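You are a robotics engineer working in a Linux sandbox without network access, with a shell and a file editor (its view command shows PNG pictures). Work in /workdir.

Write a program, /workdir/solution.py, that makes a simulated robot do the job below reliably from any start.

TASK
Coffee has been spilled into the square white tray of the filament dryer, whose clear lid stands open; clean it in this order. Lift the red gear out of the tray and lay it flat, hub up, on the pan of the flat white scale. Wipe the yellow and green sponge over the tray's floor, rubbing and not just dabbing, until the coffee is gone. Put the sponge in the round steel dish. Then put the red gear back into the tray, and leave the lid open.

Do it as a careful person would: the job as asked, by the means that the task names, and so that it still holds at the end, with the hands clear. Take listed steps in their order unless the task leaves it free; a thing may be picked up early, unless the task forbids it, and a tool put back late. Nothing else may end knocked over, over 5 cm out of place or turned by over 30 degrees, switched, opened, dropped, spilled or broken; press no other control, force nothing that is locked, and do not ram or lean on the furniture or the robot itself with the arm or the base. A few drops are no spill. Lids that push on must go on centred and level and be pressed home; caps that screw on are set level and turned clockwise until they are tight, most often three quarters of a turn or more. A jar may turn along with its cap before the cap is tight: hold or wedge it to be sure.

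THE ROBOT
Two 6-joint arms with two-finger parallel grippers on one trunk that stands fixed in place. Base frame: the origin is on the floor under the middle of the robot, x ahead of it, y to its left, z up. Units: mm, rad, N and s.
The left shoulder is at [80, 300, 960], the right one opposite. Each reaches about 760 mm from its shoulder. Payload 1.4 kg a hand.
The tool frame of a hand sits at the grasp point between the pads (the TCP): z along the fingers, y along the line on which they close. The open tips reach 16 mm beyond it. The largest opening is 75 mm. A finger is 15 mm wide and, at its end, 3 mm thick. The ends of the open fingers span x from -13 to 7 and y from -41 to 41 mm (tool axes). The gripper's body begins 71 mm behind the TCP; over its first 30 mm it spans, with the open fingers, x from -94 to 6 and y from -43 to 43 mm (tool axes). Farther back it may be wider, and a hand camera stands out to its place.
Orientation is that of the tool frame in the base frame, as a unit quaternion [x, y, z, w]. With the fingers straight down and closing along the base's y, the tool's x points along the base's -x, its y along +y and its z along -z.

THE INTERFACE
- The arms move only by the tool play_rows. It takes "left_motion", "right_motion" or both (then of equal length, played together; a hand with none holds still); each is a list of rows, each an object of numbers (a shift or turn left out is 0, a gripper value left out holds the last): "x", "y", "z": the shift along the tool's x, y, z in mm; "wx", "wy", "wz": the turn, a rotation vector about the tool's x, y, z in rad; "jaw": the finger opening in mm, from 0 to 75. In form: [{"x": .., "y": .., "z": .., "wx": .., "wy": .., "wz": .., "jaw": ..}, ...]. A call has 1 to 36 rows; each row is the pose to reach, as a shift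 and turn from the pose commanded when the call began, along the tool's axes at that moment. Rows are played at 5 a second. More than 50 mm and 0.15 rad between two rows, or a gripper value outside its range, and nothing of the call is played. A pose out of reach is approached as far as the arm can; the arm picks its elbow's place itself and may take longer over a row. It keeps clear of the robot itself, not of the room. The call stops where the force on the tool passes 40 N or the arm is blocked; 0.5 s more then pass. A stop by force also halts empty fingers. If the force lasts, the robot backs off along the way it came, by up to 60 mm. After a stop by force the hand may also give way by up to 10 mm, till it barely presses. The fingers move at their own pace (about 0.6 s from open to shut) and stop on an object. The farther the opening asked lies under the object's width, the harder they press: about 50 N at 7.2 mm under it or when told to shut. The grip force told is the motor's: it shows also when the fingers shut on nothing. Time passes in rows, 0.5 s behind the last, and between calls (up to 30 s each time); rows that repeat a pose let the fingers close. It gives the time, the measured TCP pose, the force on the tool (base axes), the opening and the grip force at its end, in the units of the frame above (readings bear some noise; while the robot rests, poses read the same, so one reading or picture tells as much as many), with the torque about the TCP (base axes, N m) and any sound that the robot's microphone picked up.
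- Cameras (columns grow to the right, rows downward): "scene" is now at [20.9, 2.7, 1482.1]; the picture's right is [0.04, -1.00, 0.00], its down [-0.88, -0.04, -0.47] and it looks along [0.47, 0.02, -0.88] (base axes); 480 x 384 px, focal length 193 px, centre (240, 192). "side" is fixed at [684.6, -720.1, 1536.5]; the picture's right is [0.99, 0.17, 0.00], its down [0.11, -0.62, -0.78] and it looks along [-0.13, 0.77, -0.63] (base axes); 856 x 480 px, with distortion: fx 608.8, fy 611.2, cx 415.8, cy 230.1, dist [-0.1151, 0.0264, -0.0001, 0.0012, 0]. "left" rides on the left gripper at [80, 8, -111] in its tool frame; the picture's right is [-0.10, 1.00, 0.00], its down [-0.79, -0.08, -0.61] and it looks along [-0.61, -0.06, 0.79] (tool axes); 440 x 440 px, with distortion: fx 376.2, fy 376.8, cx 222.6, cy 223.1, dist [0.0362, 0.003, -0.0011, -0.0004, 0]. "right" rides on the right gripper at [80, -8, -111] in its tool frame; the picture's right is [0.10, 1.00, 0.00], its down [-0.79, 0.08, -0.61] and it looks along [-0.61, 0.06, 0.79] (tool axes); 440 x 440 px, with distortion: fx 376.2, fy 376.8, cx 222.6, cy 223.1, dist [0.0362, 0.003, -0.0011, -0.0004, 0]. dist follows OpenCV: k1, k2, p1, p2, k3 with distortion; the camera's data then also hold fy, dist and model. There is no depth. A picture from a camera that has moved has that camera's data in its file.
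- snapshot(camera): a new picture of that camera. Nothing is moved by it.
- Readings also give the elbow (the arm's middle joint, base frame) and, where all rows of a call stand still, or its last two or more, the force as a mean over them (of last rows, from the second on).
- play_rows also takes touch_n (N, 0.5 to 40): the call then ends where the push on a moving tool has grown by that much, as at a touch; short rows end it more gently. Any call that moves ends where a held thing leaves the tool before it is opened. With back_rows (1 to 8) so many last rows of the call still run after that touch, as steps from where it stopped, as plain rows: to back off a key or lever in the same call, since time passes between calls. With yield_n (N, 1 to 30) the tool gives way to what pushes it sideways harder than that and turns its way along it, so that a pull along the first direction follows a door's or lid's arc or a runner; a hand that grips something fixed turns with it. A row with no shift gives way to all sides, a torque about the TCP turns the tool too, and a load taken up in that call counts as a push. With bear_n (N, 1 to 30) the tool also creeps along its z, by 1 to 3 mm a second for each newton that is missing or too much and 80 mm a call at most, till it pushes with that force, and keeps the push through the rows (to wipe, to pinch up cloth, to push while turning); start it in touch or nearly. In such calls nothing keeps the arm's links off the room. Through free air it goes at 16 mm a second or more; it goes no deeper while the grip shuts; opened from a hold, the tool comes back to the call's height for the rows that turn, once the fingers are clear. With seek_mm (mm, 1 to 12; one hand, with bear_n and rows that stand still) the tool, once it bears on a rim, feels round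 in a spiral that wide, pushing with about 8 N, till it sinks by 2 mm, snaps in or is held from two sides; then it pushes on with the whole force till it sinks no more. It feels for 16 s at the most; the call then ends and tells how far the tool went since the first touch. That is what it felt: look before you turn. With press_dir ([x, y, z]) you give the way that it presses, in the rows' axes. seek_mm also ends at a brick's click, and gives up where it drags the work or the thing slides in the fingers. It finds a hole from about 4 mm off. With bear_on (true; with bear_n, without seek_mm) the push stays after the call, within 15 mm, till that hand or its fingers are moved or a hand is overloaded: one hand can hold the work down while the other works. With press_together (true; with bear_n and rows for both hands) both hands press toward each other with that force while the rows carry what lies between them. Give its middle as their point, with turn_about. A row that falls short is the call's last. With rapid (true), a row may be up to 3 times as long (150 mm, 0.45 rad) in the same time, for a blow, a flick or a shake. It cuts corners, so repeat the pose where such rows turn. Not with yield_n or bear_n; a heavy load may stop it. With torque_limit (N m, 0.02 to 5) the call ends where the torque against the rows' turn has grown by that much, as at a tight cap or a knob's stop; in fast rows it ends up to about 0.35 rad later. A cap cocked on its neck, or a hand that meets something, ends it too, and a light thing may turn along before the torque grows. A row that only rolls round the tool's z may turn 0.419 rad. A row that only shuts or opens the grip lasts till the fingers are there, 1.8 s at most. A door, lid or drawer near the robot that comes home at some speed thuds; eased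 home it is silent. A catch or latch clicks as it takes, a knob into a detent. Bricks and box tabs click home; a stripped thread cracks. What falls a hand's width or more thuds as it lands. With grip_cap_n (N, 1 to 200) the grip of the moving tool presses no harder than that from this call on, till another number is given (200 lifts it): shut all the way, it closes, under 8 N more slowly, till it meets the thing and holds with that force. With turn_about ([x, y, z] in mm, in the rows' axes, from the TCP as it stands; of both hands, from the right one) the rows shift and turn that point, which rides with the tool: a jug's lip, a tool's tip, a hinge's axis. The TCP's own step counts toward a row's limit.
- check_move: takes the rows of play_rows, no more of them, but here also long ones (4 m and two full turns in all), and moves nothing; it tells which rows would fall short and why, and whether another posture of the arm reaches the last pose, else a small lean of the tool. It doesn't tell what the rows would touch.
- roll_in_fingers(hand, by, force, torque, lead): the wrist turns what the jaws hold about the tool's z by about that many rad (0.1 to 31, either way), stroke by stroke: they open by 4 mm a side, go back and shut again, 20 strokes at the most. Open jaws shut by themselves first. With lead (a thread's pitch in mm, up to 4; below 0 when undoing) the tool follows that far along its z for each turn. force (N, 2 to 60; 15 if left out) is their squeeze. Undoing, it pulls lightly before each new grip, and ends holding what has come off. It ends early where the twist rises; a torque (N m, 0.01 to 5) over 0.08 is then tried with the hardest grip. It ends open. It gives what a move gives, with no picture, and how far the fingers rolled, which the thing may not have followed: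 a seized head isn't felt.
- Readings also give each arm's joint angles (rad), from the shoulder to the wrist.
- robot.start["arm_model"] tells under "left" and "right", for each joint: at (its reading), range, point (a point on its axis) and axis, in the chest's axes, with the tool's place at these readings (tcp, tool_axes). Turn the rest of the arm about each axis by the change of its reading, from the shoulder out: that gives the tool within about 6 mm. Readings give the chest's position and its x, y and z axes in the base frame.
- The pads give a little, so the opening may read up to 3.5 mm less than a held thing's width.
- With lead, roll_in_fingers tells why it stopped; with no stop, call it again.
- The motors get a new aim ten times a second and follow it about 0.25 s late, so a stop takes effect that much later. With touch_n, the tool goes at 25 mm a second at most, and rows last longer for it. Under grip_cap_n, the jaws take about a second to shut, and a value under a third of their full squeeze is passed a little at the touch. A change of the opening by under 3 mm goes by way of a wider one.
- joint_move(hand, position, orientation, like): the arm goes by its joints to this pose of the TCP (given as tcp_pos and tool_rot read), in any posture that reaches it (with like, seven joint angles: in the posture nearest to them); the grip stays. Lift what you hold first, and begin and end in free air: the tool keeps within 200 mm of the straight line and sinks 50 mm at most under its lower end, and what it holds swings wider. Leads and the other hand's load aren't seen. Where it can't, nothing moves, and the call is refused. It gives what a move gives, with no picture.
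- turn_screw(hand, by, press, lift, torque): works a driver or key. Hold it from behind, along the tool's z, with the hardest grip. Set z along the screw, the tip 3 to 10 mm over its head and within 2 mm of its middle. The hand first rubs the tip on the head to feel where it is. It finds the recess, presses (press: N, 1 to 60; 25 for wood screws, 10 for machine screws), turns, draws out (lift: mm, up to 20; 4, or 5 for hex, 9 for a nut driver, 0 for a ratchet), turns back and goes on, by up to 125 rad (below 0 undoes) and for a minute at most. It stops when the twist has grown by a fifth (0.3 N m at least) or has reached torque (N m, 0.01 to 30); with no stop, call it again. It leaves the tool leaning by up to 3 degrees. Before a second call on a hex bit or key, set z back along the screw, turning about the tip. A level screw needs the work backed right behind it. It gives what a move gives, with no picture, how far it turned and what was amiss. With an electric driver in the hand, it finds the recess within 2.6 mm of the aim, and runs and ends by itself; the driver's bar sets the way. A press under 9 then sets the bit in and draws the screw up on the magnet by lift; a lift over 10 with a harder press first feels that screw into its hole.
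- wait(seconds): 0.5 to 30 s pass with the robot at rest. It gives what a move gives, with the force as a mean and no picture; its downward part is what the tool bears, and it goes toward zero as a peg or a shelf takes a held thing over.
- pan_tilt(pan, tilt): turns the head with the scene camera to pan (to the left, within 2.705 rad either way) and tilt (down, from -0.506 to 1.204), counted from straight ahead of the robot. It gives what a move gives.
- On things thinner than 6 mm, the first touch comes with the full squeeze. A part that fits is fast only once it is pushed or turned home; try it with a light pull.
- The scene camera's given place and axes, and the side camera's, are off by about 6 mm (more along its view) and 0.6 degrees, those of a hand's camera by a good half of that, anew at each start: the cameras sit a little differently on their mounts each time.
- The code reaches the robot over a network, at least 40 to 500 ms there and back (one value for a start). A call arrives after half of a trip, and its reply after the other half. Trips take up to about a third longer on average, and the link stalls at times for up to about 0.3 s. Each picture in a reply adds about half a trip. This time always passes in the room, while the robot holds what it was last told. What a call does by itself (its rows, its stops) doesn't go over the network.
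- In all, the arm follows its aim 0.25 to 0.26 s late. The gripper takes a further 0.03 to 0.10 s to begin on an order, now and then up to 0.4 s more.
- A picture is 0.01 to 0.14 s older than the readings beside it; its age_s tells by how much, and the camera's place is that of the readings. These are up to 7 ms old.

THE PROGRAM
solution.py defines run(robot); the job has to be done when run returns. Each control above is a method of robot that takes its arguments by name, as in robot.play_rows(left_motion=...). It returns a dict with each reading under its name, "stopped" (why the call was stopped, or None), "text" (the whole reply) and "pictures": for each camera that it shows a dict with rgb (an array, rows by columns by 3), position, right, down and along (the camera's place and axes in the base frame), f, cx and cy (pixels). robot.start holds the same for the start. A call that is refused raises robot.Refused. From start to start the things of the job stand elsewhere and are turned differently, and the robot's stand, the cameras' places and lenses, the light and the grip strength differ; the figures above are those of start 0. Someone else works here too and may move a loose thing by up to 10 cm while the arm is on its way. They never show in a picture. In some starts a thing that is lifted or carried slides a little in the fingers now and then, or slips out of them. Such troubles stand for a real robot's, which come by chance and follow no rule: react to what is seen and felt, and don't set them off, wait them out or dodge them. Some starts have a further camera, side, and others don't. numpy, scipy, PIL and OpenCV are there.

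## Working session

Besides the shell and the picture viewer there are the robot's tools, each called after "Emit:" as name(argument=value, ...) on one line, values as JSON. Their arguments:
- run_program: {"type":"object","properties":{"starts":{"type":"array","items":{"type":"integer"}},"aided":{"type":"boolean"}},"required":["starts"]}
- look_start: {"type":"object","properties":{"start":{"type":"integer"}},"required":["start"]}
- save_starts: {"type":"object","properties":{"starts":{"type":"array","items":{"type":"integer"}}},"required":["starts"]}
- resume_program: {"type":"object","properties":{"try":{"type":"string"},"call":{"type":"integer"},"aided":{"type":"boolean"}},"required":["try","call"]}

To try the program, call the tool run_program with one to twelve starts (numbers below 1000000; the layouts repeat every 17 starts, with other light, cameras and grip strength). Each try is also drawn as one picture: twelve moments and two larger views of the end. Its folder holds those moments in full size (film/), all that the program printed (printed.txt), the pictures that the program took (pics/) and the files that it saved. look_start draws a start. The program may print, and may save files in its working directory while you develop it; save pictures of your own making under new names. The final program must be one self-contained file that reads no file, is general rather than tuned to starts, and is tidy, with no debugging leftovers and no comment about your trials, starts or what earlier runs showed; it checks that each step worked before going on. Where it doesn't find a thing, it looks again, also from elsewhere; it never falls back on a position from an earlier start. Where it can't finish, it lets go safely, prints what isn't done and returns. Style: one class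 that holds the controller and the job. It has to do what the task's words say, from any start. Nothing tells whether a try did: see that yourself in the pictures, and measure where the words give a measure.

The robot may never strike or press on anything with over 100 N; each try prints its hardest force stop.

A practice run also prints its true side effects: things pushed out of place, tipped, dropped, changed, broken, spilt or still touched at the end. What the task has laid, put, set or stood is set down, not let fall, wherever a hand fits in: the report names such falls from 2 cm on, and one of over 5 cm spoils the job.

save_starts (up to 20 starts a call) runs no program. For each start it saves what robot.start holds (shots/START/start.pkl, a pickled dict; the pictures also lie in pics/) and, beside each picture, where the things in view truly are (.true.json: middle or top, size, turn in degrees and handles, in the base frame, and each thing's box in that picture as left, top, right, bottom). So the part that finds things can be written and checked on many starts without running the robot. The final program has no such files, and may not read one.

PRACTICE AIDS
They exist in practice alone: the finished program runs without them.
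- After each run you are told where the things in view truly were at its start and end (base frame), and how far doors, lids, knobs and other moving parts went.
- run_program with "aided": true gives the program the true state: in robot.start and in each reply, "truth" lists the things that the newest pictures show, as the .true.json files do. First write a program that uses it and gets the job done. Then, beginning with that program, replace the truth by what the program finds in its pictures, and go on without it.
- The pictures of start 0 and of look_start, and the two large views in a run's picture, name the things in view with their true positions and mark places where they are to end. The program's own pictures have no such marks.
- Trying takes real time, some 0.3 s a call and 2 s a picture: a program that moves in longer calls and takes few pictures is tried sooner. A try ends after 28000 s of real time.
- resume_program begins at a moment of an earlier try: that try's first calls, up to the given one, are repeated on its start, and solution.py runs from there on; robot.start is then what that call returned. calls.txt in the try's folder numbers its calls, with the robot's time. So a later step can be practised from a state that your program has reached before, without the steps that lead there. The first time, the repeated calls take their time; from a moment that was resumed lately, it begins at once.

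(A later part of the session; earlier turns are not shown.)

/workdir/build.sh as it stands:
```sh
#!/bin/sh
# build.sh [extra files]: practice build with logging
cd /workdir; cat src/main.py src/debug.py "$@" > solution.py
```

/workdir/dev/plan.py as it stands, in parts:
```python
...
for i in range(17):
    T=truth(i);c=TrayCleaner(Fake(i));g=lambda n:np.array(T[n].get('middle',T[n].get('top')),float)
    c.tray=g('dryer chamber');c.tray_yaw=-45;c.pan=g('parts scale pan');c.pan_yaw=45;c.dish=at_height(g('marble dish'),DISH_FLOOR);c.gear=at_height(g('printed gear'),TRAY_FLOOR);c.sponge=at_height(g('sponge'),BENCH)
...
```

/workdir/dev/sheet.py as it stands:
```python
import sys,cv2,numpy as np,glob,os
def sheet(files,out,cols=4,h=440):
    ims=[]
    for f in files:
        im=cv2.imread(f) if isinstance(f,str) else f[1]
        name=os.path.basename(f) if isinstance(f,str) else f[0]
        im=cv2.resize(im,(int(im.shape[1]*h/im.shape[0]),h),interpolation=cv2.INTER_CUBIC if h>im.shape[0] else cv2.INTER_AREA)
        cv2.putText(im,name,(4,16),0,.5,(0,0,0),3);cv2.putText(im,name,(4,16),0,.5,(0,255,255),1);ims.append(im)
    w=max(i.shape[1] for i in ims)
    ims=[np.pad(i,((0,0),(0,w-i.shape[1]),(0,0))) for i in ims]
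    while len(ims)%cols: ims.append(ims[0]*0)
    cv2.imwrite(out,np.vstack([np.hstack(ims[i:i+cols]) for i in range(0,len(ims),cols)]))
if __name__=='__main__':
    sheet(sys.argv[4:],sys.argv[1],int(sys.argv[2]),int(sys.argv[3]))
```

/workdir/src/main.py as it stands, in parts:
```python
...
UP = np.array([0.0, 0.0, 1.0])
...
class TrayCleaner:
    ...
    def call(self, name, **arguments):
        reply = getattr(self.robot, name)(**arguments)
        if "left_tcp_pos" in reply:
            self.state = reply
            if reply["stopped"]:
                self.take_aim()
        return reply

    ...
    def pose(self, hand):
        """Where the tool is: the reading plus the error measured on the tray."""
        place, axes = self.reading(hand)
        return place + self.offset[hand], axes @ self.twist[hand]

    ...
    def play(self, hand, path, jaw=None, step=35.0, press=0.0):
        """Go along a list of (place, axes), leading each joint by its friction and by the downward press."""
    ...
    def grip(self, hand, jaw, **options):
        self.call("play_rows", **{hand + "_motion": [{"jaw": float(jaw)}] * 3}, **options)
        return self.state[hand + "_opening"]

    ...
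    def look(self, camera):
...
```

```bash
cd /workdir; sed -i "s/T\[n\].get('middle',/T[n].get('centre',/" dev/plan.py; python3 dev/plan.py
```

```text
 0 gear h -45 t 18 b0.58 g 21 | back h -45 t 20 b0.56 g 43 | sponge h  76 t 46 back 19 b1.05 g 22 | wipe h  40 t 46 g 14 | dish h  13 t 60 b0.51 g  7 [ 0.  0. 15.] 0.6s
 1 gear h -45 t 12 b0.55 g 20 | back h -45 t 14 b0.48 g 43 | sponge h -22 t 34 back  8 b1.53 g 53 | wipe h  40 t 34 g 17 | dish h  14 t 42 b0.62 g 12 [0. 0. 0.] 0.4s
 2 gear h -45 t 12 b1.00 g 21 | back h -45 t 12 b0.90 g 43 | sponge h  29 t 26 back  8 b1.56 g 73 | wipe h  40 t 26 g 18 | dish h  17 t 34 b0.59 g 15 [0. 0. 0.] 0.4s
 3 gear h -45 t 18 b0.58 g 21 | back h -45 t 20 b0.56 g 43 | sponge h  38 t 46 back 11 b1.59 g 22 | wipe h  40 t 46 g 15 | dish h  14 t 54 b0.53 g  7 [0. 0. 0.] 0.4s
 4 gear h -45 t 18 b0.58 g 21 | back h -45 t 20 b0.56 g 43 | sponge h-268 t 38 back  8 b1.25 g 38 | wipe h  40 t 38 g 16 | dish h  15 t 44 b0.55 g 12 [0. 0. 0.] 0.4s
 5 gear h -45 t 28 b0.53 g 20 | back h -45 t 30 b0.50 g 42 | sponge h -22 t 46 back 22 b1.52 g 22 | wipe h  40 t 46 g 14 | dish h  13 t 62 b0.40 g  7 [ 0.  0. 21.] 0.5s
 6 gear h -45 t 36 b0.61 g 20 | back h -45 t 36 b0.51 g 39 | sponge h -21 t 46 back 22 b1.11 g 22 | wipe h  40 t 50 g 11 | dish h  15 t 64 b0.42 g  7 [-10.  -3.  27.] 0.7s
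 7 gear h -45 t 24 b0.59 g 20 | back h -45 t 26 b0.53 g 42 | sponge h  29 t 38 back  8 b1.42 g 43 | wipe h  40 t 38 g 16 | dish h  15 t 46 b0.59 g 11 [0. 0. 0.] 0.5s
 8 gear h -45 t 12 b0.81 g 20 | back h -45 t 12 b0.72 g 43 | sponge h-262 t 37 back  8 b1.31 g 36 | wipe h  40 t 37 g 16 | dish h  18 t 41 b0.65 g 14 [0. 0. 0.] 0.5s
 9 gear h -45 t 28 b0.53 g 20 | back h -45 t 30 b0.51 g 42 | sponge h  90 t 46 back 13 b1.00 g 22 | wipe h  40 t 46 g 15 | dish h  11 t 58 b0.61 g  7 [0. 0. 8.] 0.5s
10 gear h -45 t 12 b0.81 g 20 | back h -45 t 12 b0.72 g 43 | sponge h  12 t 36 back  8 b1.65 g 48 | wipe h  40 t 36 g 16 | dish h  22 t 40 b0.56 g 14 [0. 0. 0.] 0.4s
11 gear h -45 t 12 b0.81 g 20 | back h -45 t 12 b0.71 g 43 | sponge h  58 t 45 back  9 b1.68 g 24 | wipe h  40 t 45 g 15 | dish h  17 t 51 b0.47 g 10 [0. 0. 0.] 0.4s
12 gear h -45 t 18 b0.58 g 21 | back h -45 t 20 b0.55 g 43 | sponge h -10 t 46 back 17 b1.77 g 22 | wipe h  40 t 46 g 14 | dish h  14 t 60 b0.55 g  7 [ 0.  0. 14.] 0.5s
13 gear h -45 t 12 b0.55 g 20 | back h -45 t 14 b0.48 g 43 | sponge h  84 t 32 back  8 b1.43 g 58 | wipe h  40 t 32 g 17 | dish h  16 t 40 b0.62 g 13 [0. 0. 0.] 0.5s
14 gear h -45 t 12 b0.55 g 20 | back h -45 t 14 b0.48 g 43 | sponge h  17 t 32 back  8 b1.70 g 50 | wipe h  40 t 32 g 17 | dish h  12 t 40 b0.62 g 13 [0. 0. 0.] 0.4s
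15 gear h -45 t 18 b0.58 g 21 | back h -45 t 20 b0.55 g 43 | sponge h -18 t 41 back  8 b1.46 g 27 | wipe h  40 t 41 g 16 | dish h  20 t 49 b0.61 g 10 [0. 0. 0.] 0.4s
16 gear h -45 t 28 b0.53 g 20 | back h -45 t 30 b0.50 g 42 | sponge h  -8 t 42 back  8 b1.63 g 32 | wipe h  40 t 42 g 16 | dish h   7 t 42 b0.64 g 14 [0. 0. 0.] 0.5s
```

```bash
cd /workdir; ./build.sh
```

```text
(no output)
```

Emit:
run_program(starts=[306,312,309,308,322], aided=true)

```text
start 306: the program ran to its end; ended at 201 s after 121 calls; force stops 0; side effects: none; picture: runs/009_start306/film.png
truly, at the start (base frame, mm): printed gear middle [566.0, 134.0, 818.0], turned -45.0 degrees; parts scale pan top [391.0, 186.0, 778.0], turned -45.0 degrees; sponge middle [573.0, -151.0, 776.0]; marble dish middle [770.0, -131.0, 781.0], turned 38.0 degrees; dryer chamber top [566.0, 71.0, 809.0], turned -45.0 degrees; printed bearing block middle [396.0, 382.0, 771.0], turned -45.0 degrees; parts scale middle [378.0, 173.0, 769.0], turned -45.0 degrees; print key middle [519.0, 413.0, 790.0], slid to -0.0 (shut 0.0, open 2.0); printer stop key middle [544.0, 388.0, 790.0], slid to -0.0 (shut 0.0, open 2.0); build plate middle [523.0, 523.0, 847.0], turned -45.0 degrees; parts scale tare button middle [356.0, 74.0, 779.0], slid to -0.0 (shut 0.0, open 2.0); bed carriage middle [523.0, 523.0, 836.0], slid to 0.0 (shut 0.0, open 130.0); filament dryer switch middle [447.0, 51.0, 785.0], turned to -12.0 degrees (shut -12.0, open 12.0); filament spool middle [251.0, 534.0, 782.0], turned -25.0 degrees; filament dryer middle [566.0, 71.0, 802.0], turned -45.0 degrees; filament dryer lid middle [667.0, 172.0, 940.0], turned to 105.0 degrees (shut 0.0, open 105.0)
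truly, at the end (base frame, mm): printed gear middle [564.0, 102.0, 818.0], turned -42.0 degrees; parts scale pan top [391.0, 186.0, 778.0], turned -45.0 degrees; sponge middle [775.0, -137.0, 790.0]; marble dish middle [770.0, -131.0, 781.0], turned 38.0 degrees; dryer chamber top [566.0, 71.0, 809.0], turned -45.0 degrees; printed bearing block middle [396.0, 382.0, 771.0], turned -45.0 degrees; parts scale middle [378.0, 173.0, 769.0], turned -45.0 degrees; filament spool middle [251.0, 534.0, 782.0], turned -25.0 degrees; print key middle [519.0, 413.0, 790.0], slid to -0.0 (shut 0.0, open 2.0); printer stop key middle [544.0, 388.0, 790.0], slid to -0.0 (shut 0.0, open 2.0); parts scale tare button middle [356.0, 74.0, 779.0], slid to -0.0 (shut 0.0, open 2.0); build plate middle [523.0, 523.0, 847.0], turned -45.0 degrees; bed carriage middle [523.0, 523.0, 836.0], slid to 0.0 (shut 0.0, open 130.0); filament dryer switch middle [447.0, 51.0, 785.0], turned to -12.0 degrees (shut -12.0, open 12.0); glue stick middle [343.0, 647.0, 808.0], turned -45.0 degrees; print head middle [566.0, 566.0, 1017.0], slid to 0.0 (shut -60.0, open 60.0)
truly, parts that move: print key slides from 0 (shut) to 2 (open) mm: -0 at the start, -0 to -0 on the way, -0 at the end; printer stop key slides from 0 (shut) to 2 (open) mm: -0 at the start, -0 to -0 on the way, -0 at the end; parts scale tare button slides from 0 (shut) to 2 (open) mm: -0 at the start, -0 to -0 on the way, -0 at the end; bed carriage slides from 0 (shut) to 130 (open) mm: 0 at the start, 0 to 0 on the way, 0 at the end; filament dryer switch turns from -12 (shut) to 12 (open) degrees: -12 at the start, -12 to -12 on the way, -12 at the end; filament dryer lid turns from 0 (shut) to 105 (open) degrees: 105 at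 the start, 105 to 105 on the way, 105 at the end; print head slides from -60 (shut) to 60 (open) mm: 0 at the start, 0 to 0 on the way, 0 at the end; turntable switch turns from -12 (shut) to 12 (open) degrees: -12 at the start, -12 to -12 on the way, -12 at the end

start 312: the program ran to its end; ended at 88 s after 69 calls; force stops 0; side effects: none; picture: runs/009_start312/film.png
truly, at the start (base frame, mm): printed gear middle [636.0, 134.0, 818.0], turned -45.0 degrees; parts scale pan top [462.0, 186.0, 778.0], turned -45.0 degrees; sponge middle [646.0, -194.0, 776.0]; marble dish middle [795.0, -107.0, 781.0], turned 125.0 degrees; dryer chamber top [636.0, 71.0, 809.0], turned -45.0 degrees; parts scale tare button middle [427.0, 74.0, 779.0], slid to -0.0 (shut 0.0, open 2.0); parts scale middle [449.0, 173.0, 769.0], turned -45.0 degrees; filament dryer switch middle [517.0, 51.0, 785.0], turned to -12.0 degrees (shut -12.0, open 12.0); printed bearing block middle [467.0, 382.0, 771.0], turned -45.0 degrees
truly, at the end (base frame, mm): printed gear middle [470.0, 180.0, 787.0], turned -45.0 degrees; parts scale pan top [462.0, 186.0, 778.0], turned -45.0 degrees; sponge middle [646.0, -194.0, 776.0]; marble dish middle [795.0, -107.0, 781.0], turned 125.0 degrees; dryer chamber top [636.0, 71.0, 809.0], turned -45.0 degrees; filament dryer switch middle [517.0, 51.0, 785.0], turned to -12.0 degrees (shut -12.0, open 12.0); filament dryer middle [636.0, 71.0, 802.0], turned -45.0 degrees; parts scale tare button middle [427.0, 74.0, 779.0], slid to -0.0 (shut 0.0, open 2.0); filament dryer lid middle [738.0, 172.0, 940.0], turned to 105.0 degrees (shut 0.0, open 105.0); printed bearing block middle [467.0, 382.0, 771.0],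 turned -45.0 degrees; filament spool middle [322.0, 534.0, 782.0], turned -25.0 degrees; parts scale middle [449.0, 173.0, 769.0], turned -45.0 degrees; turntable switch middle [846.0, 5.0, 781.0], turned to -12.0 degrees (shut -12.0, open 12.0); print key middle [590.0, 413.0, 790.0], slid to -0.0 (shut 0.0, open 2.0); printer stop key middle [614.0, 388.0, 790.0], slid to -0.0 (shut 0.0, open 2.0); glue stick middle [414.0, 647.0, 808.0], turned -45.0 degrees
truly, parts that move: parts scale tare button slides from 0 (shut) to 2 (open) mm: -0 at the start, -0 to -0 on the way, -0 at the end; filament dryer switch turns from -12 (shut) to 12 (open) degrees: -12 at the start, -12 to -12 on the way, -12 at the end; bed carriage slides from 0 (shut) to 130 (open) mm: 0 at the start, 0 to 0 on the way, 0 at the end; print head slides from -60 (shut) to 60 (open) mm: 0 at the start, 0 to 0 on the way, 0 at the end; filament dryer lid turns from 0 (shut) to 105 (open) degrees: 105 at the start, 105 to 105 on the way, 105 at the end; turntable switch turns from -12 (shut) to 12 (open) degrees: -12 at the start, -12 to -12 on the way, -12 at the end; turntable plate turns from 0 (shut) to 360 (open) degrees: 0 at the start, 0 to 0 on the way, 0 at the end; top drawer unit drawer slides from 0 (shut) to 455 (open) mm: 0 at the start, 0 to 0 on the way, 0 at the end
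Traceback (most recent call last):
  File "solution.py", line 1101, in run
    else: c.job()
          ~~~~~^^
  File "solution.py", line 1044, in job
    self.wipe()
    ~~~~~~~~~^^
  File "solution.py", line 969, in wipe
    stain = self.coffee(self.register("right", self.tray_yaw + 90, self.from_tray(0, -20)))
                        ~~~~~~~~~~~~~^^^^^^^^^^^^^^^^^^^^^^^^^^^^^^^^^^^^^^^^^^^^^^^^^^^^^
  File "solution.py", line 1085, in f
    r = base(self, *a, **k); self.note('   ', name, *show(self, r, a)); return r
  File "solution.py", line 670, in register
    raise RuntimeError(f"the {hand} hand's camera does not make out the tray")
RuntimeError: the right hand's camera does not make out the tray

start 309: the program ran to its end; ended at 316 s after 137 calls; force stops 0; side effects: sponge is still touched; picture: runs/009_start309/film.png
truly, at the start (base frame, mm): printed gear middle [566.0, 134.0, 818.0], turned -45.0 degrees; parts scale pan top [391.0, 186.0, 778.0], turned -45.0 degrees; sponge middle [564.0, -168.0, 776.0]; marble dish middle [740.0, -130.0, 781.0], turned 135.0 degrees; dryer chamber top [566.0, 71.0, 809.0], turned -45.0 degrees; printed bearing block middle [396.0, 382.0, 771.0], turned -45.0 degrees; parts scale middle [378.0, 173.0, 769.0], turned -45.0 degrees; parts scale tare button middle [356.0, 74.0, 779.0], slid to -0.0 (shut 0.0, open 2.0); build plate middle [523.0, 523.0, 847.0], turned -45.0 degrees; bed carriage middle [523.0, 523.0, 836.0], slid to 0.0 (shut 0.0, open 130.0); filament dryer switch middle [447.0, 51.0, 785.0], turned to -12.0 degrees (shut -12.0, open 12.0); filament spool middle [251.0, 534.0, 782.0], turned -25.0 degrees; filament dryer middle [566.0, 71.0, 802.0], turned -45.0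 degrees; filament dryer lid middle [667.0, 172.0, 940.0], turned to 105.0 degrees (shut 0.0, open 105.0); filament printer middle [588.0, 557.0, 943.0], turned -45.0 degrees; print head middle [566.0, 566.0, 1017.0], slid to 0.0 (shut -60.0, open 60.0)
truly, at the end (base frame, mm): printed gear middle [404.0, 179.0, 787.0], turned -44.0 degrees; parts scale pan top [391.0, 186.0, 778.0], turned -45.0 degrees; sponge middle [747.0, -119.0, 890.0]; marble dish middle [740.0, -130.0, 781.0], turned 135.0 degrees; dryer chamber top [566.0, 71.0, 809.0], turned -45.0 degrees; turntable switch middle [776.0, 5.0, 781.0], turned to -12.0 degrees (shut -12.0, open 12.0); turntable plate middle [859.0, 32.0, 806.0], turned to 0.0 degrees (shut 0.0, open 360.0); printed bearing block middle [396.0, 382.0, 771.0], turned -45.0 degrees; display turntable middle [859.0, 32.0, 780.0], turned -45.0 degrees; parts scale middle [378.0, 173.0, 769.0], turned -45.0 degrees; filament dryer middle [566.0, 71.0, 802.0], turned -45.0 degrees; filament spool middle [251.0, 534.0, 782.0], turned -25.0 degrees; filament dryer cord middle [804.0, 130.0, 774.0]; filament dryer lid middle [667.0, 172.0, 940.0], turned to 105.0 degrees (shut 0.0, open 105.0); parts scale tare button middle [356.0, 74.0, 779.0], slid to -0.0 (shut 0.0, open 2.0); build plate middle [523.0, 523.0, 847.0], turned -45.0 degrees
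truly, parts that move: parts scale tare button slides from 0 (shut) to 2 (open) mm: -0 at the start, -0 to -0 on the way, -0 at the end; bed carriage slides from 0 (shut) to 130 (open) mm: 0 at the start, 0 to 0 on the way, 0 at the end; filament dryer switch turns from -12 (shut) to 12 (open) degrees: -12 at the start, -12 to -12 on the way, -12 at the end; filament dryer lid turns from 0 (shut) to 105 (open) degrees: 105 at the start, 105 to 105 on the way, 105 at the end; print head slides from -60 (shut) to 60 (open) mm: 0 at the start, 0 to 0 on the way, 0 at the end; turntable switch turns from -12 (shut) to 12 (open) degrees: -12 at the start, -12 to -12 on the way, -12 at the end; turntable plate turns from 0 (shut) to 360 (open) degrees: 0 at the start, 0 to 0 on the way, 0 at the end; top drawer unit drawer slides from 0 (shut) to 455 (open) mm: 0 at the start, 0 to 0 on the way, 0 at the end
Traceback (most recent call last):
  File "solution.py", line 1101, in run
    else: c.job()
          ~~~~~^^
  File "solution.py", line 1044, in job
    self.wipe()
    ~~~~~~~~~^^
  File "solution.py", line 978, in wipe
    raise RuntimeError("coffee is left in the tray")
RuntimeError: coffee is left in the tray

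start 308: the program ran to its end; ended at 76 s after 59 calls; force stops 0; side effects: sponge is still touched; picture: runs/009_start308/film.png
truly, at the start (base frame, mm): printed gear middle [495.0, 134.0, 818.0], turned -45.0 degrees; parts scale pan top [320.0, 186.0, 778.0], turned -45.0 degrees; sponge middle [503.0, -204.0, 776.0]; marble dish middle [653.0, -118.0, 781.0], turned -150.0 degrees; dryer chamber top [495.0, 71.0, 809.0], turned -45.0 degrees; printer stop key middle [473.0, 388.0, 790.0], slid to -0.0 (shut 0.0, open 2.0); print key middle [448.0, 413.0, 790.0], slid to -0.0 (shut 0.0, open 2.0); printed bearing block middle [325.0, 382.0, 771.0], turned -45.0 degrees; parts scale middle [308.0, 173.0, 769.0], turned -45.0 degrees; build plate middle [453.0, 523.0, 847.0], turned -45.0 degrees; bed carriage middle [453.0, 523.0, 836.0], slid to 0.0 (shut 0.0, open 130.0); filament dryer lid middle [597.0, 172.0, 940.0], turned to 105.0 degrees (shut 0.0, open 105.0); filament dryer middle [495.0, 71.0, 802.0], turned -45.0 degrees; filament printer middle [518.0, 557.0, 943.0], turned -45.0 degrees; lower guide tube middle [640.0, 486.0, 898.0]; print head cable middle [526.0, 492.0, 1094.0]
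truly, at the end (base frame, mm): printed gear middle [322.0, 183.0, 787.0], turned -43.0 degrees; parts scale pan top [320.0, 186.0, 778.0], turned -45.0 degrees; sponge middle [507.0, -204.0, 785.0]; marble dish middle [653.0, -118.0, 781.0], turned -150.0 degrees; dryer chamber top [495.0, 71.0, 809.0], turned -45.0 degrees; printed bearing block middle [325.0, 382.0, 771.0], turned -45.0 degrees; parts scale middle [308.0, 173.0, 769.0], turned -45.0 degrees; print key middle [448.0, 413.0, 790.0], slid to -0.0 (shut 0.0, open 2.0); printer stop key middle [473.0, 388.0, 790.0], slid to -0.0 (shut 0.0, open 2.0); filament dryer middle [495.0, 71.0, 802.0], turned -45.0 degrees; build plate middle [453.0, 523.0, 847.0], turned -45.0 degrees; bed carriage middle [453.0, 523.0, 836.0], slid to 0.0 (shut 0.0, open 130.0); turntable switch middle [705.0, 5.0, 781.0], turned to -12.0 degrees (shut -12.0, open 12.0); filament spool middle [180.0, 534.0, 782.0], turned -25.0 degrees; parts scale tare button middle [286.0, 74.0, 779.0], slid to -0.0 (shut 0.0, open 2.0); print head cable middle [526.0, 492.0, 1094.0]
truly, parts that move: printer stop key slides from 0 (shut) to 2 (open) mm: -0 at the start, -0 to -0 on the way, -0 at the end; print key slides from 0 (shut) to 2 (open) mm: -0 at the start, -0 to -0 on the way, -0 at the end; bed carriage slides from 0 (shut) to 130 (open) mm: 0 at the start, 0 to 0 on the way, 0 at the end; filament dryer lid turns from 0 (shut) to 105 (open) degrees: 105 at the start, 105 to 105 on the way, 105 at the end; print head slides from -60 (shut) to 60 (open) mm: 0 at the start, 0 to 0 on the way, 0 at the end; turntable switch turns from -12 (shut) to 12 (open) degrees: -12 at the start, -12 to -12 on the way, -12 at the end;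 turntable plate turns from 0 (shut) to 360 (open) degrees: 0 at the start, 0 to 0 on the way, 0 at the end; parts scale tare button slides from 0 (shut) to 2 (open) mm: -0 at the start, -0 to -0 on the way, -0 at the end
Traceback (most recent call last):
  File "solution.py", line 1101, in run
    else: c.job()
          ~~~~~^^
  File "solution.py", line 1044, in job
    self.wipe()
    ~~~~~~~~~^^
  File "solution.py", line 973, in wipe
    self.handle("right", self.take_sponge,
    ~~~~~~~~~~~^^^^^^^^^^^^^^^^^^^^^^^^^^^
  File "solution.py", line 796, in handle
    raise RuntimeError(f"the {hand} hand did not manage its step")
RuntimeError: the right hand did not manage its step

start 322: the program ran to its end; ended at 206 s after 111 calls; force stops 0; side effects: none; picture: runs/009_start322/film.png
truly, at the start (base frame, mm): printed gear middle [601.0, 99.0, 818.0], turned -45.0 degrees; parts scale pan top [426.0, 151.0, 778.0], turned -45.0 degrees; sponge middle [531.0, -153.0, 776.0]; marble dish middle [700.0, -225.0, 781.0], turned 123.0 degrees; dryer chamber top [601.0, 35.0, 809.0], turned -45.0 degrees; printed bearing block middle [431.0, 346.0, 771.0], turned -45.0 degrees; print key middle [554.0, 378.0, 790.0], slid to -0.0 (shut 0.0, open 2.0); parts scale middle [414.0, 138.0, 769.0], turned -45.0 degrees; printer stop key middle [579.0, 353.0, 790.0], slid to -0.0 (shut 0.0, open 2.0); build plate middle [559.0, 488.0, 847.0], turned -45.0 degrees; filament spool middle [286.0, 499.0, 782.0], turned -25.0 degrees; bed carriage middle [559.0, 488.0, 836.0], slid to 0.0 (shut 0.0, open 130.0); parts scale tare button middle [392.0, 38.0, 779.0], slid to -0.0 (shut 0.0, open 2.0); filament dryer switch middle [482.0, 15.0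, 785.0], turned to -12.0 degrees (shut -12.0, open 12.0); glue stick middle [378.0, 612.0, 808.0], turned -45.0 degrees; filament printer middle [624.0, 522.0, 943.0], turned -45.0 degrees
truly, at the end (base frame, mm): printed gear middle [602.0, 61.0, 818.0], turned -48.0 degrees; parts scale pan top [426.0, 151.0, 778.0], turned -45.0 degrees; sponge middle [707.0, -230.0, 790.0]; marble dish middle [700.0, -225.0, 781.0], turned 123.0 degrees; dryer chamber top [601.0, 35.0, 809.0], turned -45.0 degrees; printed bearing block middle [431.0, 346.0, 771.0], turned -45.0 degrees; filament spool middle [286.0, 499.0, 782.0], turned -25.0 degrees; parts scale middle [414.0, 138.0, 769.0], turned -45.0 degrees; print key middle [554.0, 378.0, 790.0], slid to -0.0 (shut 0.0, open 2.0); build plate middle [559.0, 488.0, 847.0], turned -45.0 degrees; bed carriage middle [559.0, 488.0, 836.0], slid to 0.0 (shut 0.0, open 130.0); glue stick middle [378.0, 612.0, 808.0], turned -45.0 degrees; parts scale tare button middle [392.0, 38.0, 779.0], slid to -0.0 (shut 0.0, open 2.0); print head middle [601.0, 531.0, 1017.0], slid to 0.0 (shut -60.0, open 60.0); print head cable middle [632.0, 456.0, 1094.0]; filament tube middle [582.0, 548.0, 1114.0]
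truly, parts that move: print key slides from 0 (shut) to 2 (open) mm: -0 at the start, -0 to -0 on the way, -0 at the end; printer stop key slides from 0 (shut) to 2 (open) mm: -0 at the start, -0 to -0 on the way, -0 at the end; bed carriage slides from 0 (shut) to 130 (open) mm: 0 at the start, 0 to 0 on the way, 0 at the end; parts scale tare button slides from 0 (shut) to 2 (open) mm: -0 at the start, -0 to -0 on the way, -0 at the end; filament dryer switch turns from -12 (shut) to 12 (open) degrees: -12 at the start, -12 to -12 on the way, -12 at the end; print head slides from -60 (shut) to 60 (open) mm: 0 at the start, 0 to 0 on the way, 0 at the end; filament dryer lid turns from 0 (shut) to 105 (open) degrees: 105 at the start, 105 to 105 on the way, 105 at the end; turntable switch turns from -12 (shut) to 12 (open) degrees: -12 at the start, -12 to -12 on the way, -12 at the end
```

```bash
cd /workdir; grep -v snap runs/009_start306/log.txt | cut -c1-150 | sed 's/<[a-z_]*//; s/ F \[[^]]*\]//' | awk 'NR>14' | head -75
```

```text
13 19.8s l park to [296.,320.,958.] d 280.00 err [-0.5,-0.7,0.3] 0.30 jaw 75.20 0.00 bend 1.68 
    spot_pan [402.3,183.6,778.] 45.00
    find gear [575.6,132.9,809.]
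    best_pose 18.00 [573.3,135.,835.8] head -44.00 tilt 18.00 gap 20.67 bend 0.60
16 24.1s l take_gear to [568.,140.,890.] d 333.00 err [-1.5,0.9,0.1] 0.10 jaw 36.10 0.10 bend 0.47 
    fit_outline [573.8,134.6,811.3] [0.1,0.1,0.] 0.65 tool [15.8,0.4,78.1]
18 26.2s l take_gear to [572.,137.,860.] d 31.00 err [0.5,-0.,-3.4] 0.40 jaw 36.10 0.10 bend 0.52 
    fit_outline [551.9,89.2,811.6] [0.3,-0.1,-0.] 0.60 tool [-4.1,-48.3,48.4]
    fit_outline [552.,89.,811.6] [0.6,0.1,-0.] 0.81 tool [-4.3,-48.3,48.5]
    grip 20 36.00 36.10 0.00 [572.,136.8,856.5] 
21 29.3s l rise to [572.,137.,890.] d 34.00 err [1.5,-0.9,1.] 0.50 jaw 36.10 0.00 bend 0.33 
22 32.1s l park to [296.,320.,958.] d 339.00 err [-0.2,-1.9,1.8] 0.40 jaw 36.10 0.20 bend 1.68 
    spot_pan [402.3,183.6,778.] 45.00
    find gear [553.,84.9,809.]
    best_pose 16.00 [550.9,86.9,835.8] head -44.00 tilt 16.00 gap 50.80 bend 0.57
25 36.6s l take_gear to [546.,92.,890.] d 344.00 err [0.3,0.,0.2] 0.20 jaw 36.10 0.00 bend 0.41 
    fit_outline [550.,87.2,811.1] [-0.2,0.1,0.] 1.00 tool [16.1,-0.7,77.9]
27 38.7s l take_gear to [548.,89.,860.] d 31.00 err [-0.3,0.7,-2.5] 0.50 jaw 36.10 0.10 bend 0.52 
    fit_outline [550.2,87.4,810.8] [0.1,-0.1,-0.] 0.90 tool [9.1,0.1,45.8]
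29 40.3s l take_gear to [548.,89.,847.] d 11.00 err [0.5,0.9,0.8] 0.20 jaw 36.10 0.00 bend 0.56 
    fit_outline [550.5,87.6,811.6] [0.2,-0.1,-0.] 0.90 tool [6.6,-0.5,35.3]
31 42.2s l take_gear to [548.,90.,836.] d 11.00 err [0.,-0.2,2.7] 0.30 jaw 36.10 0.00 bend 0.60 
    fit_outline [550.3,87.8,811.1] [0.1,-0.,0.] 0.75 tool [5.4,0.1,27.5]
    grip 33 0 14.70 29.30 [548.5,89.4,839.3] 
    spot_pan [402.3,183.6,778.] 45.00
35 46.9s l rise to [548.,89.,895.] d 56.00 err [0.,-0.4,-0.2] 0.20 jaw 14.70 29.90 bend 0.32 
36 49.3s l carry to [401.,185.,895.] d 176.00 err [-1.7,-0.5,1.7] 0.20 jaw 14.70 29.60 bend 1.63 
    spot_pan [402.5,183.4,778.] 44.00
39 52.6s l set_down to [401.,185.,822.] d 75.00 err [-0.7,1.3,-2.2] 0.70 jaw 14.70 29.90 bend 1.78 
40 54.4s l touch_down to [401.,185.,798.] d 22.00 err [1.6,-0.6,7.6] 0.40 jaw 14.70 29.60 bend 1.79 
    set_down True rest -0.40
43 56.3s l let_go to [402.,184.,806.] d 0.00 err [0.1,0.,0.4] 0.00 jaw 14.70 29.80 bend 1.79 
    grip 44 36.00 35.60 0.00 [400.9,184.9,803.7] 
45 60.0s l rise to [401.,185.,890.] d 87.00 err [1.2,-1.,3.1] 0.40 jaw 35.60 0.00 bend 1.61 
46 62.6s l park to [296.,320.,958.] d 184.00 err [1.1,-0.6,1.5] 0.30 jaw 35.60 0.00 bend 1.67 
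    find gear [406.9,181.8,778.]
    spot_pan [402.3,183.6,778.] 45.00
49 66.7s r register to [506.,-1.,944.] d 389.00 err [-1.3,0.9,-0.9] 0.50 jaw 75.10 0.10 bend 0.57 
    calibrate_mount True [3.,-0.2,-4.4]
    fit_tray 0.70
    register [13.,1.9,0.5] [0.6,-0.6,-2.1]
    coffee 1253 [4.3,-8.,0.]
51 73.1s r park to [333.,-338.,950.] d 387.00 err [1.9,-0.3,2.1] 0.10 jaw 75.10 0.10 bend 1.53 
    find sponge [581.2,-153.,760.] 75.73
    best_pose 6.30 [576.5,-171.3,783.] head 75.73 tilt 46.00 gap 21.80 bend 1.05 75.73 46 18.89 62.97
53 76.9s r take_sponge to [568.,-205.,890.] d 276.00 err [-1.3,-1.4,-3.] 0.40 jaw 75.10 0.00 bend 0.73 
    fit_outline [582.1,-150.,761.6] [1.4,-0.2,77.1] 0.83 tool [16.8,-1.4,137.7]
55 79.1s r take_sponge to [578.,-168.,835.] d 66.00 err [-0.3,-0.3,-1.6] 0.60 jaw 75.10 0.00 bend 0.94 
    fit_outline [584.3,-150.,758.8] [1.6,-1.1,76.6] 0.99 tool [39.2,-2.8,66.]
    fit_outline [584.3,-150.,758.8] [1.6,-1.1,76.6] 0.99 tool [39.2,-2.8,66.]
57 81.0s r take_sponge to [580.,-168.,810.] d 23.00 err [-1.1,-1.3,-1.7] 0.40 jaw 75.10 0.10 bend 0.98 
    fit_outline [584.6,-151.8,758.4] [1.8,-1.2,76.3] 0.97 tool [22.5,-1.7,48.2]
    fit_outline [584.6,-151.8,758.4] [1.8,-1.2,76.3] 0.97 tool [22.5,-1.7,48.1]
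59 82.9s r take_sponge to [580.,-170.,793.] d 15.00 err [-0.2,0.,0.2] 0.60 jaw 75.10 0.00 bend 0.99 
60 84.5s r take_sponge to [580.,-170.,781.] d 12.00 err [0.8,-0.1,1.9] 0.40 jaw 75.10 0.10 bend 0.99 
    grip 61 36.00 37.60 8.20 [582.2,-168.2,783.1] 
62 88.6s r rise to [582.,-168.,902.] d 119.00 err [1.,0.8,1.8] 0.10 jaw 37.50 7.10 bend 0.75 
63 91.5s r carry to [557.,48.,902.] d 217.00 err [-1.,-0.3,-2.4] 0.50 jaw 37.50 7.10 bend 0.96 
64 93.3s r rub to [557.,48.,846.] d 54.00 err [0.7,0.8,0.3] 0.60 jaw 37.50 6.90 bend 1.05 
65 95.1s r rub to [557.,48.,832.] d 14.00 err [-0.2,-1.7,-0.2] 0.80 jaw 37.40 8.00 bend 1.08 
66 99.8s r rub to [563.,53.,832.] d 9.00 err [-5.,-5.8,-4.7] 2.50 jaw 38.00 9.10 bend 1.02 
67 104.4s r rub to [557.,48.,832.] d 5.00 err [-2.4,3.2,-2.6] 1.00 jaw 37.60 7.60 bend 1.08 
68 106.5s r rub to [557.,48.,852.] d 23.00 err [1.9,-0.4,1.1] 0.10 jaw 37.60 6.80 bend 1.05 
    best_pose 16.39 [763.2,-142.4,804.4] head 12.75 tilt 60.00 gap 7.00 bend 0.45
69 108.5s r rise to [559.,47.,898.] d 44.00 err [1.,-0.3,-1.6] 0.10 jaw 37.60 6.70 bend 0.95 
70 111.7s r carry to [763.,-142.,898.] d 278.00 err [0.5,2.1,0.8] 1.40 jaw 37.60 7.00 bend 0.34 
71 114.3s l register to [518.,126.,944.] d 293.00 err [-1.8,0.8,-3.9] 0.30 jaw 74.60 0.20 bend 0.60 
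    calibrate_mount True [-1.3,3.4,8.4]
    fit_tray 0.82
    register [7.3,0.1,-2.3] [-1.7,1.9,-2.8]
    coffee 4 [27.,-27.,0.]
73 121.0s l park to [297.,320.,958.] d 293.00 err [0.1,-0.3,2.9] 0.20 jaw 74.60 0.10 bend 1.67 
74 124.0s r carry to [561.,35.,902.] d 269.00 err [-2.,-1.3,-1.3] 0.40 jaw 37.60 7.00 bend 1.00 
75 126.1s r rub to [561.,35.,846.] d 55.00 err [-1.5,-0.1,-0.9] 0.90 jaw 37.60 7.20 bend 1.09 
76 127.9s r rub to [561.,35.,832.] d 13.00 err [-1.5,-3.4,-0.1] 1.40 jaw 37.50 8.10 bend 1.10 
```

```bash
cd /workdir; tail -8 runs/009_start308/log.txt | cut -c1-220; echo; tail -17 runs/009_start312/log.txt | grep -v snap | cut -c1-150; grep -h coffee runs/009_start309/log.txt runs/009_start306/log.txt runs/009_start322/log.txt
```

```text
    grip 52 36.00 39.50 7.90 [494.3,-204.9,777.5] stopped in row 2 (right hand): the held thing left the tool; the commanded 
53 70.6s r rise<carry to [494.,-205.,900.] d 123.00 err [0.3,0.1,-121.4] 0.20 F [-0.3,-0.9,1.6] jaw 35.50 8.70 bend 1.54 stopped in row 2 (right hand): the held thing left the tool; the commanded 
54 71.5s r rise<carry to [495.,-205.,900.] d 121.00 err [0.2,1.1,-118.6] 0.30 F [2.5,0.9,-0.2] jaw 39.70 8.40 bend 1.54 stopped in row 2 (right hand): the held thing left the tool; the commanded 
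55 72.5s r rise<carry to [495.,-204.,900.] d 119.00 err [0.3,-0.4,-117.9] 0.10 F [3.6,0.1,-0.9] jaw 39.00 12.40 bend 1.54 stopped in row 2 (right hand): the held thing left the tool; the commanded 
56 73.4s r rise<carry to [495.,-204.,900.] d 118.00 err [0.1,-0.5,-117.8] 0.00 F [-2.1,-0.5,0.1] jaw 40.50 6.80 bend 1.54 stopped in row 2 (right hand): the held thing left the tool; the commanded 
57 74.3s r rise<carry to [495.,-205.,900.] d 118.00 err [-0.8,-0.3,-116.9] 0.10 F [-5.,-0.3,-0.3] jaw 39.40 7.70 bend 1.54 stopped in row 2 (right hand): the held thing left the tool; the commanded 
58 75.1s r rise<carry to [494.,-205.,900.] d 117.00 err [-0.9,0.9,-116.9] 0.20 F [-5.9,-0.8,-0.2] jaw 40.20 7.40 bend 1.54 stopped in row 2 (right hand): the held thing left the tool; the commanded 
59 76.1s r rise<carry to [493.,-204.,900.] d 117.00 err [2.,-0.3,-112.1] 0.20 F [4.6,-0.8,0.] jaw 40.10 7.10 bend 1.53 stopped in row 2 (right hand): the held thing left the tool; the commanded 

59 78.2s l park<let_go to [281.,321.,966.] d 239.00 err [0.2,0.4,4.2] 0.40 F [-1.2,-1.7,-1.4] jaw 35.50 0.10 bend 1.60 
    find gear [462.7,177.,778.]
    spot_pan [456.4,184.2,778.] 45.00
62 82.5s r register<wipe to [562.,-2.,944.] d 417.00 err [1.3,0.9,-5.] 0.40 F [1.9,1.4,1.5] jaw 74.90 0.20 bend 0.54 
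    calibrate_mount False [0.,0.,0.]
64 84.1s r register<wipe to [545.,-20.,959.] d 33.00 err [-0.6,-1.5,-1.9] 0.60 F [2.3,1.9,-0.1] jaw 74.90 0.10 bend 0.58 
    calibrate_mount False [0.,0.,0.]
66 85.9s r register<wipe to [576.,12.,929.] d 54.00 err [3.2,1.7,0.5] 0.20 F [6.9,3.5,1.9] jaw 74.90 0.00 bend 0.51 
    calibrate_mount False [0.,0.,0.]
68 87.7s r register<wipe to [555.,-10.,979.] d 60.00 err [-1.6,0.1,0.1] 0.20 F [3.7,3.,0.2] jaw 74.90 0.00 bend 0.59 
    calibrate_mount False [0.,0.,0.]
    coffee 1282 [10.3,-8.1,0.]
    coffee 110 [17.8,-18.5,0.]
    coffee 99 [15.5,-17.7,0.]
    coffee 97 [14.8,-17.6,0.]
    coffee 98 [15.4,-18.1,0.]
    coffee 95 [14.,-17.,0.]
    coffee 1253 [4.3,-8.,0.]
    coffee 4 [27.,-27.,0.]
    coffee 0 
    coffee 811 [2.,1.1,0.]
    coffee 0 
```

```bash
cd /workdir; python3 - <<'E'
import sys,glob;sys.path.insert(0,'dev')
from sheet import sheet
g=lambda r,c:sorted(glob.glob(f'runs/009_start{r}/pics/*_{c}.png'))
print(sorted(glob.glob('runs/009_start308/film/*'))[-4:])
sheet(g(312,'right')[1:3]+g(309,'right')[1:2]+g(309,'left')[-5:-4]+g(309,'left')[-1:]+g(308,'right')[-1:],'v/a.png',3,440)
E
grep -v snap runs/009_start309/log.txt | cut -c1-150 | sed 's/<[a-z_]*//' | grep -A16 "find sponge" | tail -3;  grep  " rub" runs/009_start309/log.txt | cut -c1-150 | sed 's/<[a-z_]*//' | head -12
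```

```text
['runs/009_start308/film/08_48s.png', 'runs/009_start308/film/09_58s.png', 'runs/009_start308/film/10_71s.png', 'runs/009_start308/film/11_76s.png']
63 104.0s r rise to [564.,-180.,900.] d 118.00 err [0.9,1.1,0.9] 0.20 F [0.,-0.8,-1.9] jaw 37.20 7.80 bend 1.48 
64 107.0s r carry to [561.,55.,900.] d 234.00 err [-0.4,-1.7,-1.3] 0.30 F [-5.8,-4.8,-1.2] jaw 37.20 7.70 bend 0.96 
65 109.0s r rub to [561.,55.,846.] d 53.00 err [-0.2,1.2,0.5] 0.40 F [1.4,0.3,1.6] jaw 37.20 7.90 bend 1.04 
65 109.0s r rub to [561.,55.,846.] d 53.00 err [-0.2,1.2,0.5] 0.40 F [1.4,0.3,1.6] jaw 37.20 7.90 bend 1.04 
66 111.0s r rub to [561.,55.,832.] d 14.00 err [-0.8,-1.4,1.5] 0.90 F [-2.1,-0.6,5.1] jaw 37.40 8.90 bend 1.06 
67 115.8s r rub to [567.,60.,832.] d 10.00 err [-7.8,-4.8,-3.9] 2.80 F [-9.,-7.2,6.6] jaw 37.70 8.90 bend 1.01 
68 120.5s r rub to [561.,55.,832.] d 5.00 err [-1.6,3.2,-0.4] 0.70 F [6.3,3.4,3.7] jaw 37.70 9.30 bend 1.06 
69 122.7s r rub to [561.,55.,852.] d 21.00 err [1.,-1.2,-1.2] 0.50 F [1.2,1.1,-2.5] jaw 37.30 8.30 bend 1.04 
78 146.5s r rub to [561.,46.,846.] d 52.00 err [-2.6,0.8,-2.9] 0.40 F [-0.2,-0.5,1.9] jaw 37.30 8.00 bend 1.11 
79 148.3s r rub to [561.,46.,832.] d 11.00 err [-1.1,-1.2,1.1] 0.60 F [-1.,-1.9,5.6] jaw 37.30 8.50 bend 1.11 
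80 153.2s r rub to [566.,51.,832.] d 10.00 err [-6.2,-5.,-4.3] 2.90 F [-6.2,-5.6,8.] jaw 37.50 9.10 bend 1.04 
81 158.1s r rub to [561.,46.,832.] d 4.00 err [-2.8,2.3,-1.] 0.70 F [0.8,0.7,4.9] jaw 37.50 9.30 bend 1.12 
82 160.3s r rub to [561.,46.,852.] d 21.00 err [1.2,-1.,-2.9] 0.30 F [-0.1,0.2,-2.3] jaw 37.40 7.60 bend 1.08 
88 174.4s r rub to [561.,46.,846.] d 54.00 err [-0.8,2.,-0.2] 0.50 F [0.2,-0.5,2.1] jaw 37.40 7.80 bend 1.08 
89 176.4s r rub to [561.,46.,832.] d 14.00 err [-0.5,0.,0.8] 0.80 F [0.6,0.7,4.3] jaw 37.90 9.00 bend 1.10 
```

View /workdir/v/a.png

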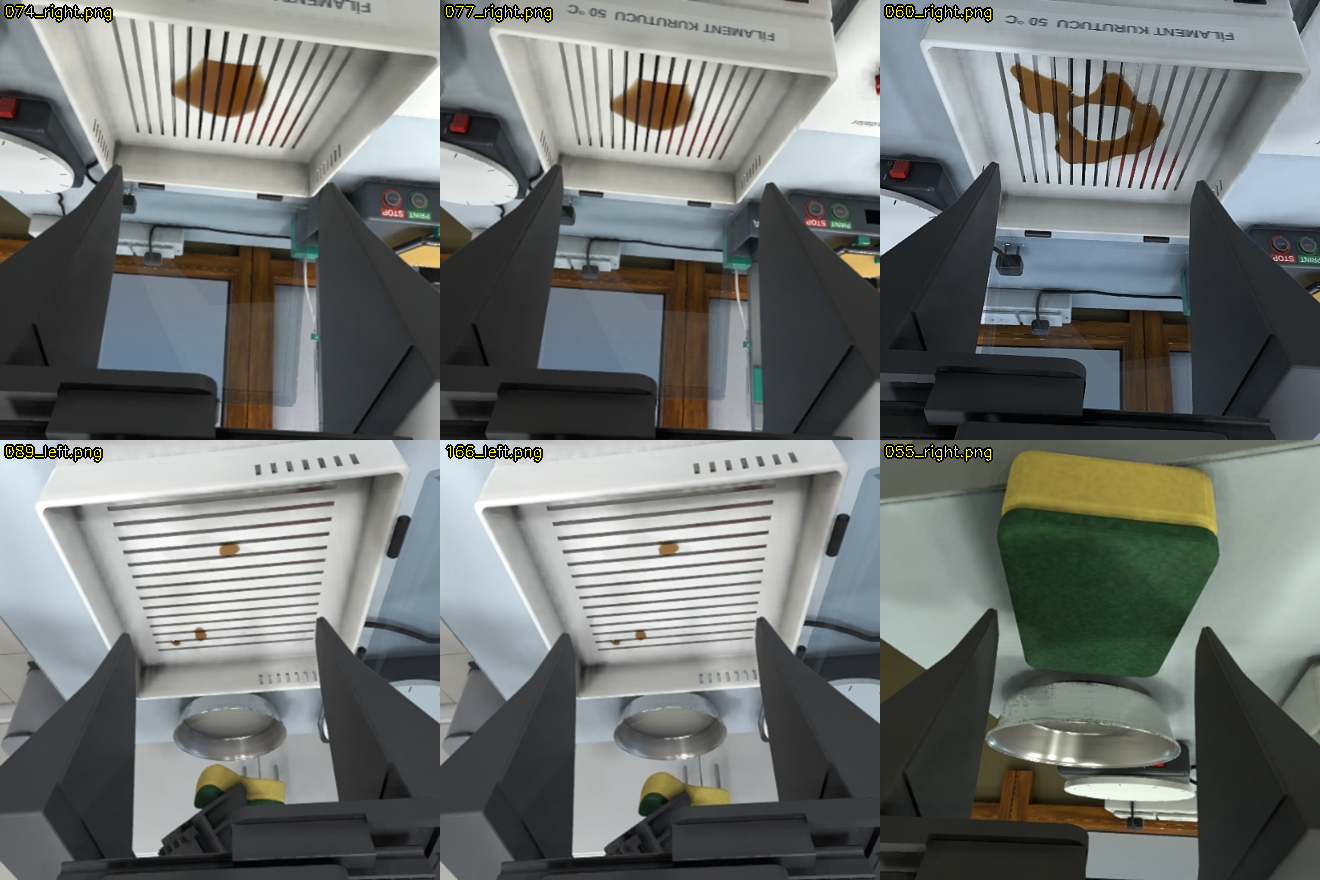

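```bash
cd /workdir; grep -B12 -m1 "grip 52" runs/009_start308/log.txt | grep -v snap| cut -c1-170; python3 - <<'E'
import cv2,sys
sys.path[:0]=['dev','src']
im=cv2.imread('runs/009_start308/film.png');print(im.shape)
cv2.imwrite('v/a.png',im[600:])
import pickle,numpy as np
L=pickle.load(open('runs/009_start308/log.pkl','rb'))
print(L[53][1]['text'][:300]);print([ (k,v) for k,v in L[53][1].items() if k not in ('text','truth','pictures') and not k.startswith(('left','chest'))][-6:])
E
```

```text
    fit_outline [497.6,-200.2,756.4] [0.2,0.2,28.2] 0.74 tool [19.7,6.8,139.8]
    fit_outline [497.6,-200.2,756.4] [0.2,0.2,28.2] 0.74 tool [19.7,6.8,139.7]
46 63.1s r take_sponge<wipe to [491.,-204.,829.] d 72.00 err [-2.8,-0.2,-1.2] 0.50 F [-3.7,-1.9,0.3] jaw 75.00 0.00 bend 1.49 
    fit_outline [498.3,-199.8,755.] [0.5,-0.4,27.8] 0.83 tool [22.5,-1.1,70.5]
    fit_outline [498.3,-199.8,755.] [0.5,-0.4,27.9] 0.83 tool [22.5,-1.1,70.5]
48 65.0s r take_sponge<wipe to [491.,-203.,806.] d 22.00 err [-0.,-1.5,-1.3] 0.40 F [0.5,0.1,1.4] jaw 75.00 0.00 bend 1.51 
    fit_outline [498.8,-201.3,754.5] [0.6,-0.6,27.6] 0.74 tool [15.,-0.1,48.7]
    fit_outline [498.8,-201.3,754.5] [0.6,-0.5,27.6] 0.74 tool [15.,-0.1,48.7]
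50 66.8s r take_sponge<wipe to [492.,-205.,789.] d 15.00 err [0.2,0.4,1.] 0.50 F [-0.7,1.2,1.1] jaw 75.00 0.00 bend 1.52 
51 68.4s r take_sponge<wipe to [492.,-205.,777.] d 13.00 err [-0.3,-0.7,-0.4] 0.70 F [-0.7,1.3,0.6] jaw 75.00 0.00 bend 1.53 
    grip 52 36.00 39.50 7.90 [494.3,-204.9,777.5] stopped in row 2 (right hand): the held thing left the tool; the commanded 
(1000, 1280, 3)
time_s: 70.6
left_tcp_pos: [290.3, 319.6, 958.4]
left_tool_rot: [-0.022, 1.0, -0.002, 0.015]
left_ft_force: [-0.5, 0.9, 0.6]
left_wrist_torque: [0.02, -0.02, -0.04]
left_opening: 35.5
left_grip_force: 0.0
left_joint angles: [-0.082, -0.012, 0.0, 1.918, 1.206, 1.566, -0.038]
left_elbow: [76.5, 299.6,
[('right_grip_force', 8.7), ('right_joint angles', [0.168, 0.672, 0.0, 1.777, 0.272, 1.407, -0.251]), ('right_elbow', [240.6, -267.6, 1169.8]), ("right joints allow a turn about the tool's z of", [2.269, -1.745]), ('head pan, tilt', [-0.002, 0.948]), ('stopped in row 2 (right hand)', 'the held thing left the tool; the commanded pose is now the measured one')]
```

View /workdir/v/a.png

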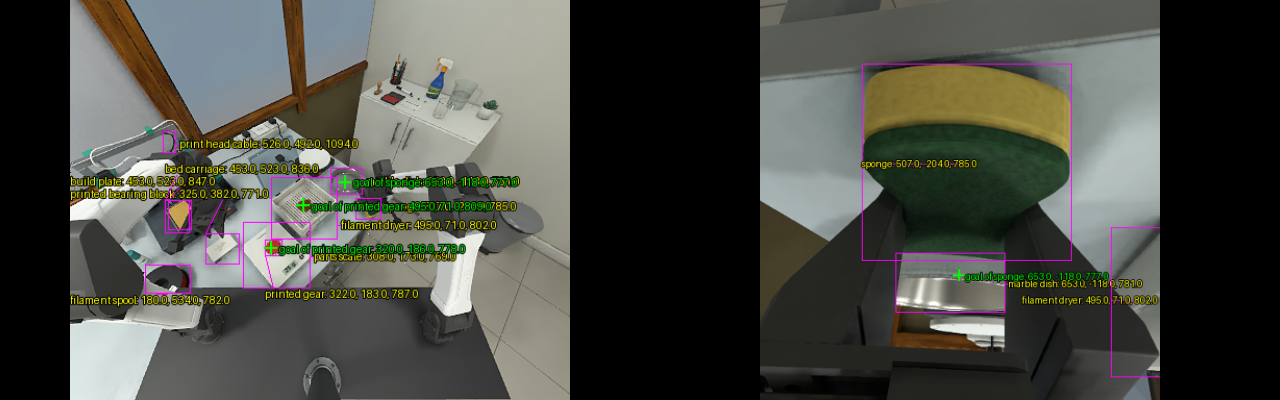

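```bash
cd /workdir; sed -n 50,53p runs/009_start308/calls.txt; cat > src/e4.py <<'E'

def resume(c, run):
    st=_pickle.load(open(f'/workdir/runs/{run}/state.pkl','rb'))
    for k in ('aim','drag','trim','n','truth'): st.pop(k)
    c.__dict__.update(st)
def experiment(c):
    resume(c,'009_start308');h='right';p,R=c.pose(h)
    def show(t):
        s=c.state;return '%s %.1f/%.1f%s'%(t,s['right_opening'],s['right_grip_force'],'!' if s['stopped'] else '')
    for jaw,opt in ((52,{}),(46,{}),(41,{}),(36,{}),(0,dict(grip_cap_n=6)),(0,dict(grip_cap_n=9))):
        o=[f'{jaw} {opt}']
        c.grip(h,jaw,**opt);o.append(show('grip'))
        for k in range(2): c.call('play_rows',right_motion=[{'z':0.}]*2);o.append(show(''))
        c.play(h,[(p+25*UP,R)],step=15);o.append(show('up'));c.look(h)
        c.play(h,[(p,R)],step=15);o.append(show('down'))
        c.grip(h,75)
        print(' '.join(o))
E
./build.sh src/e4.py
```

```text
50 66.8 s play_rows
51 68.4 s play_rows
52 69.7 s play_rows
53 70.6 s play_rows
```

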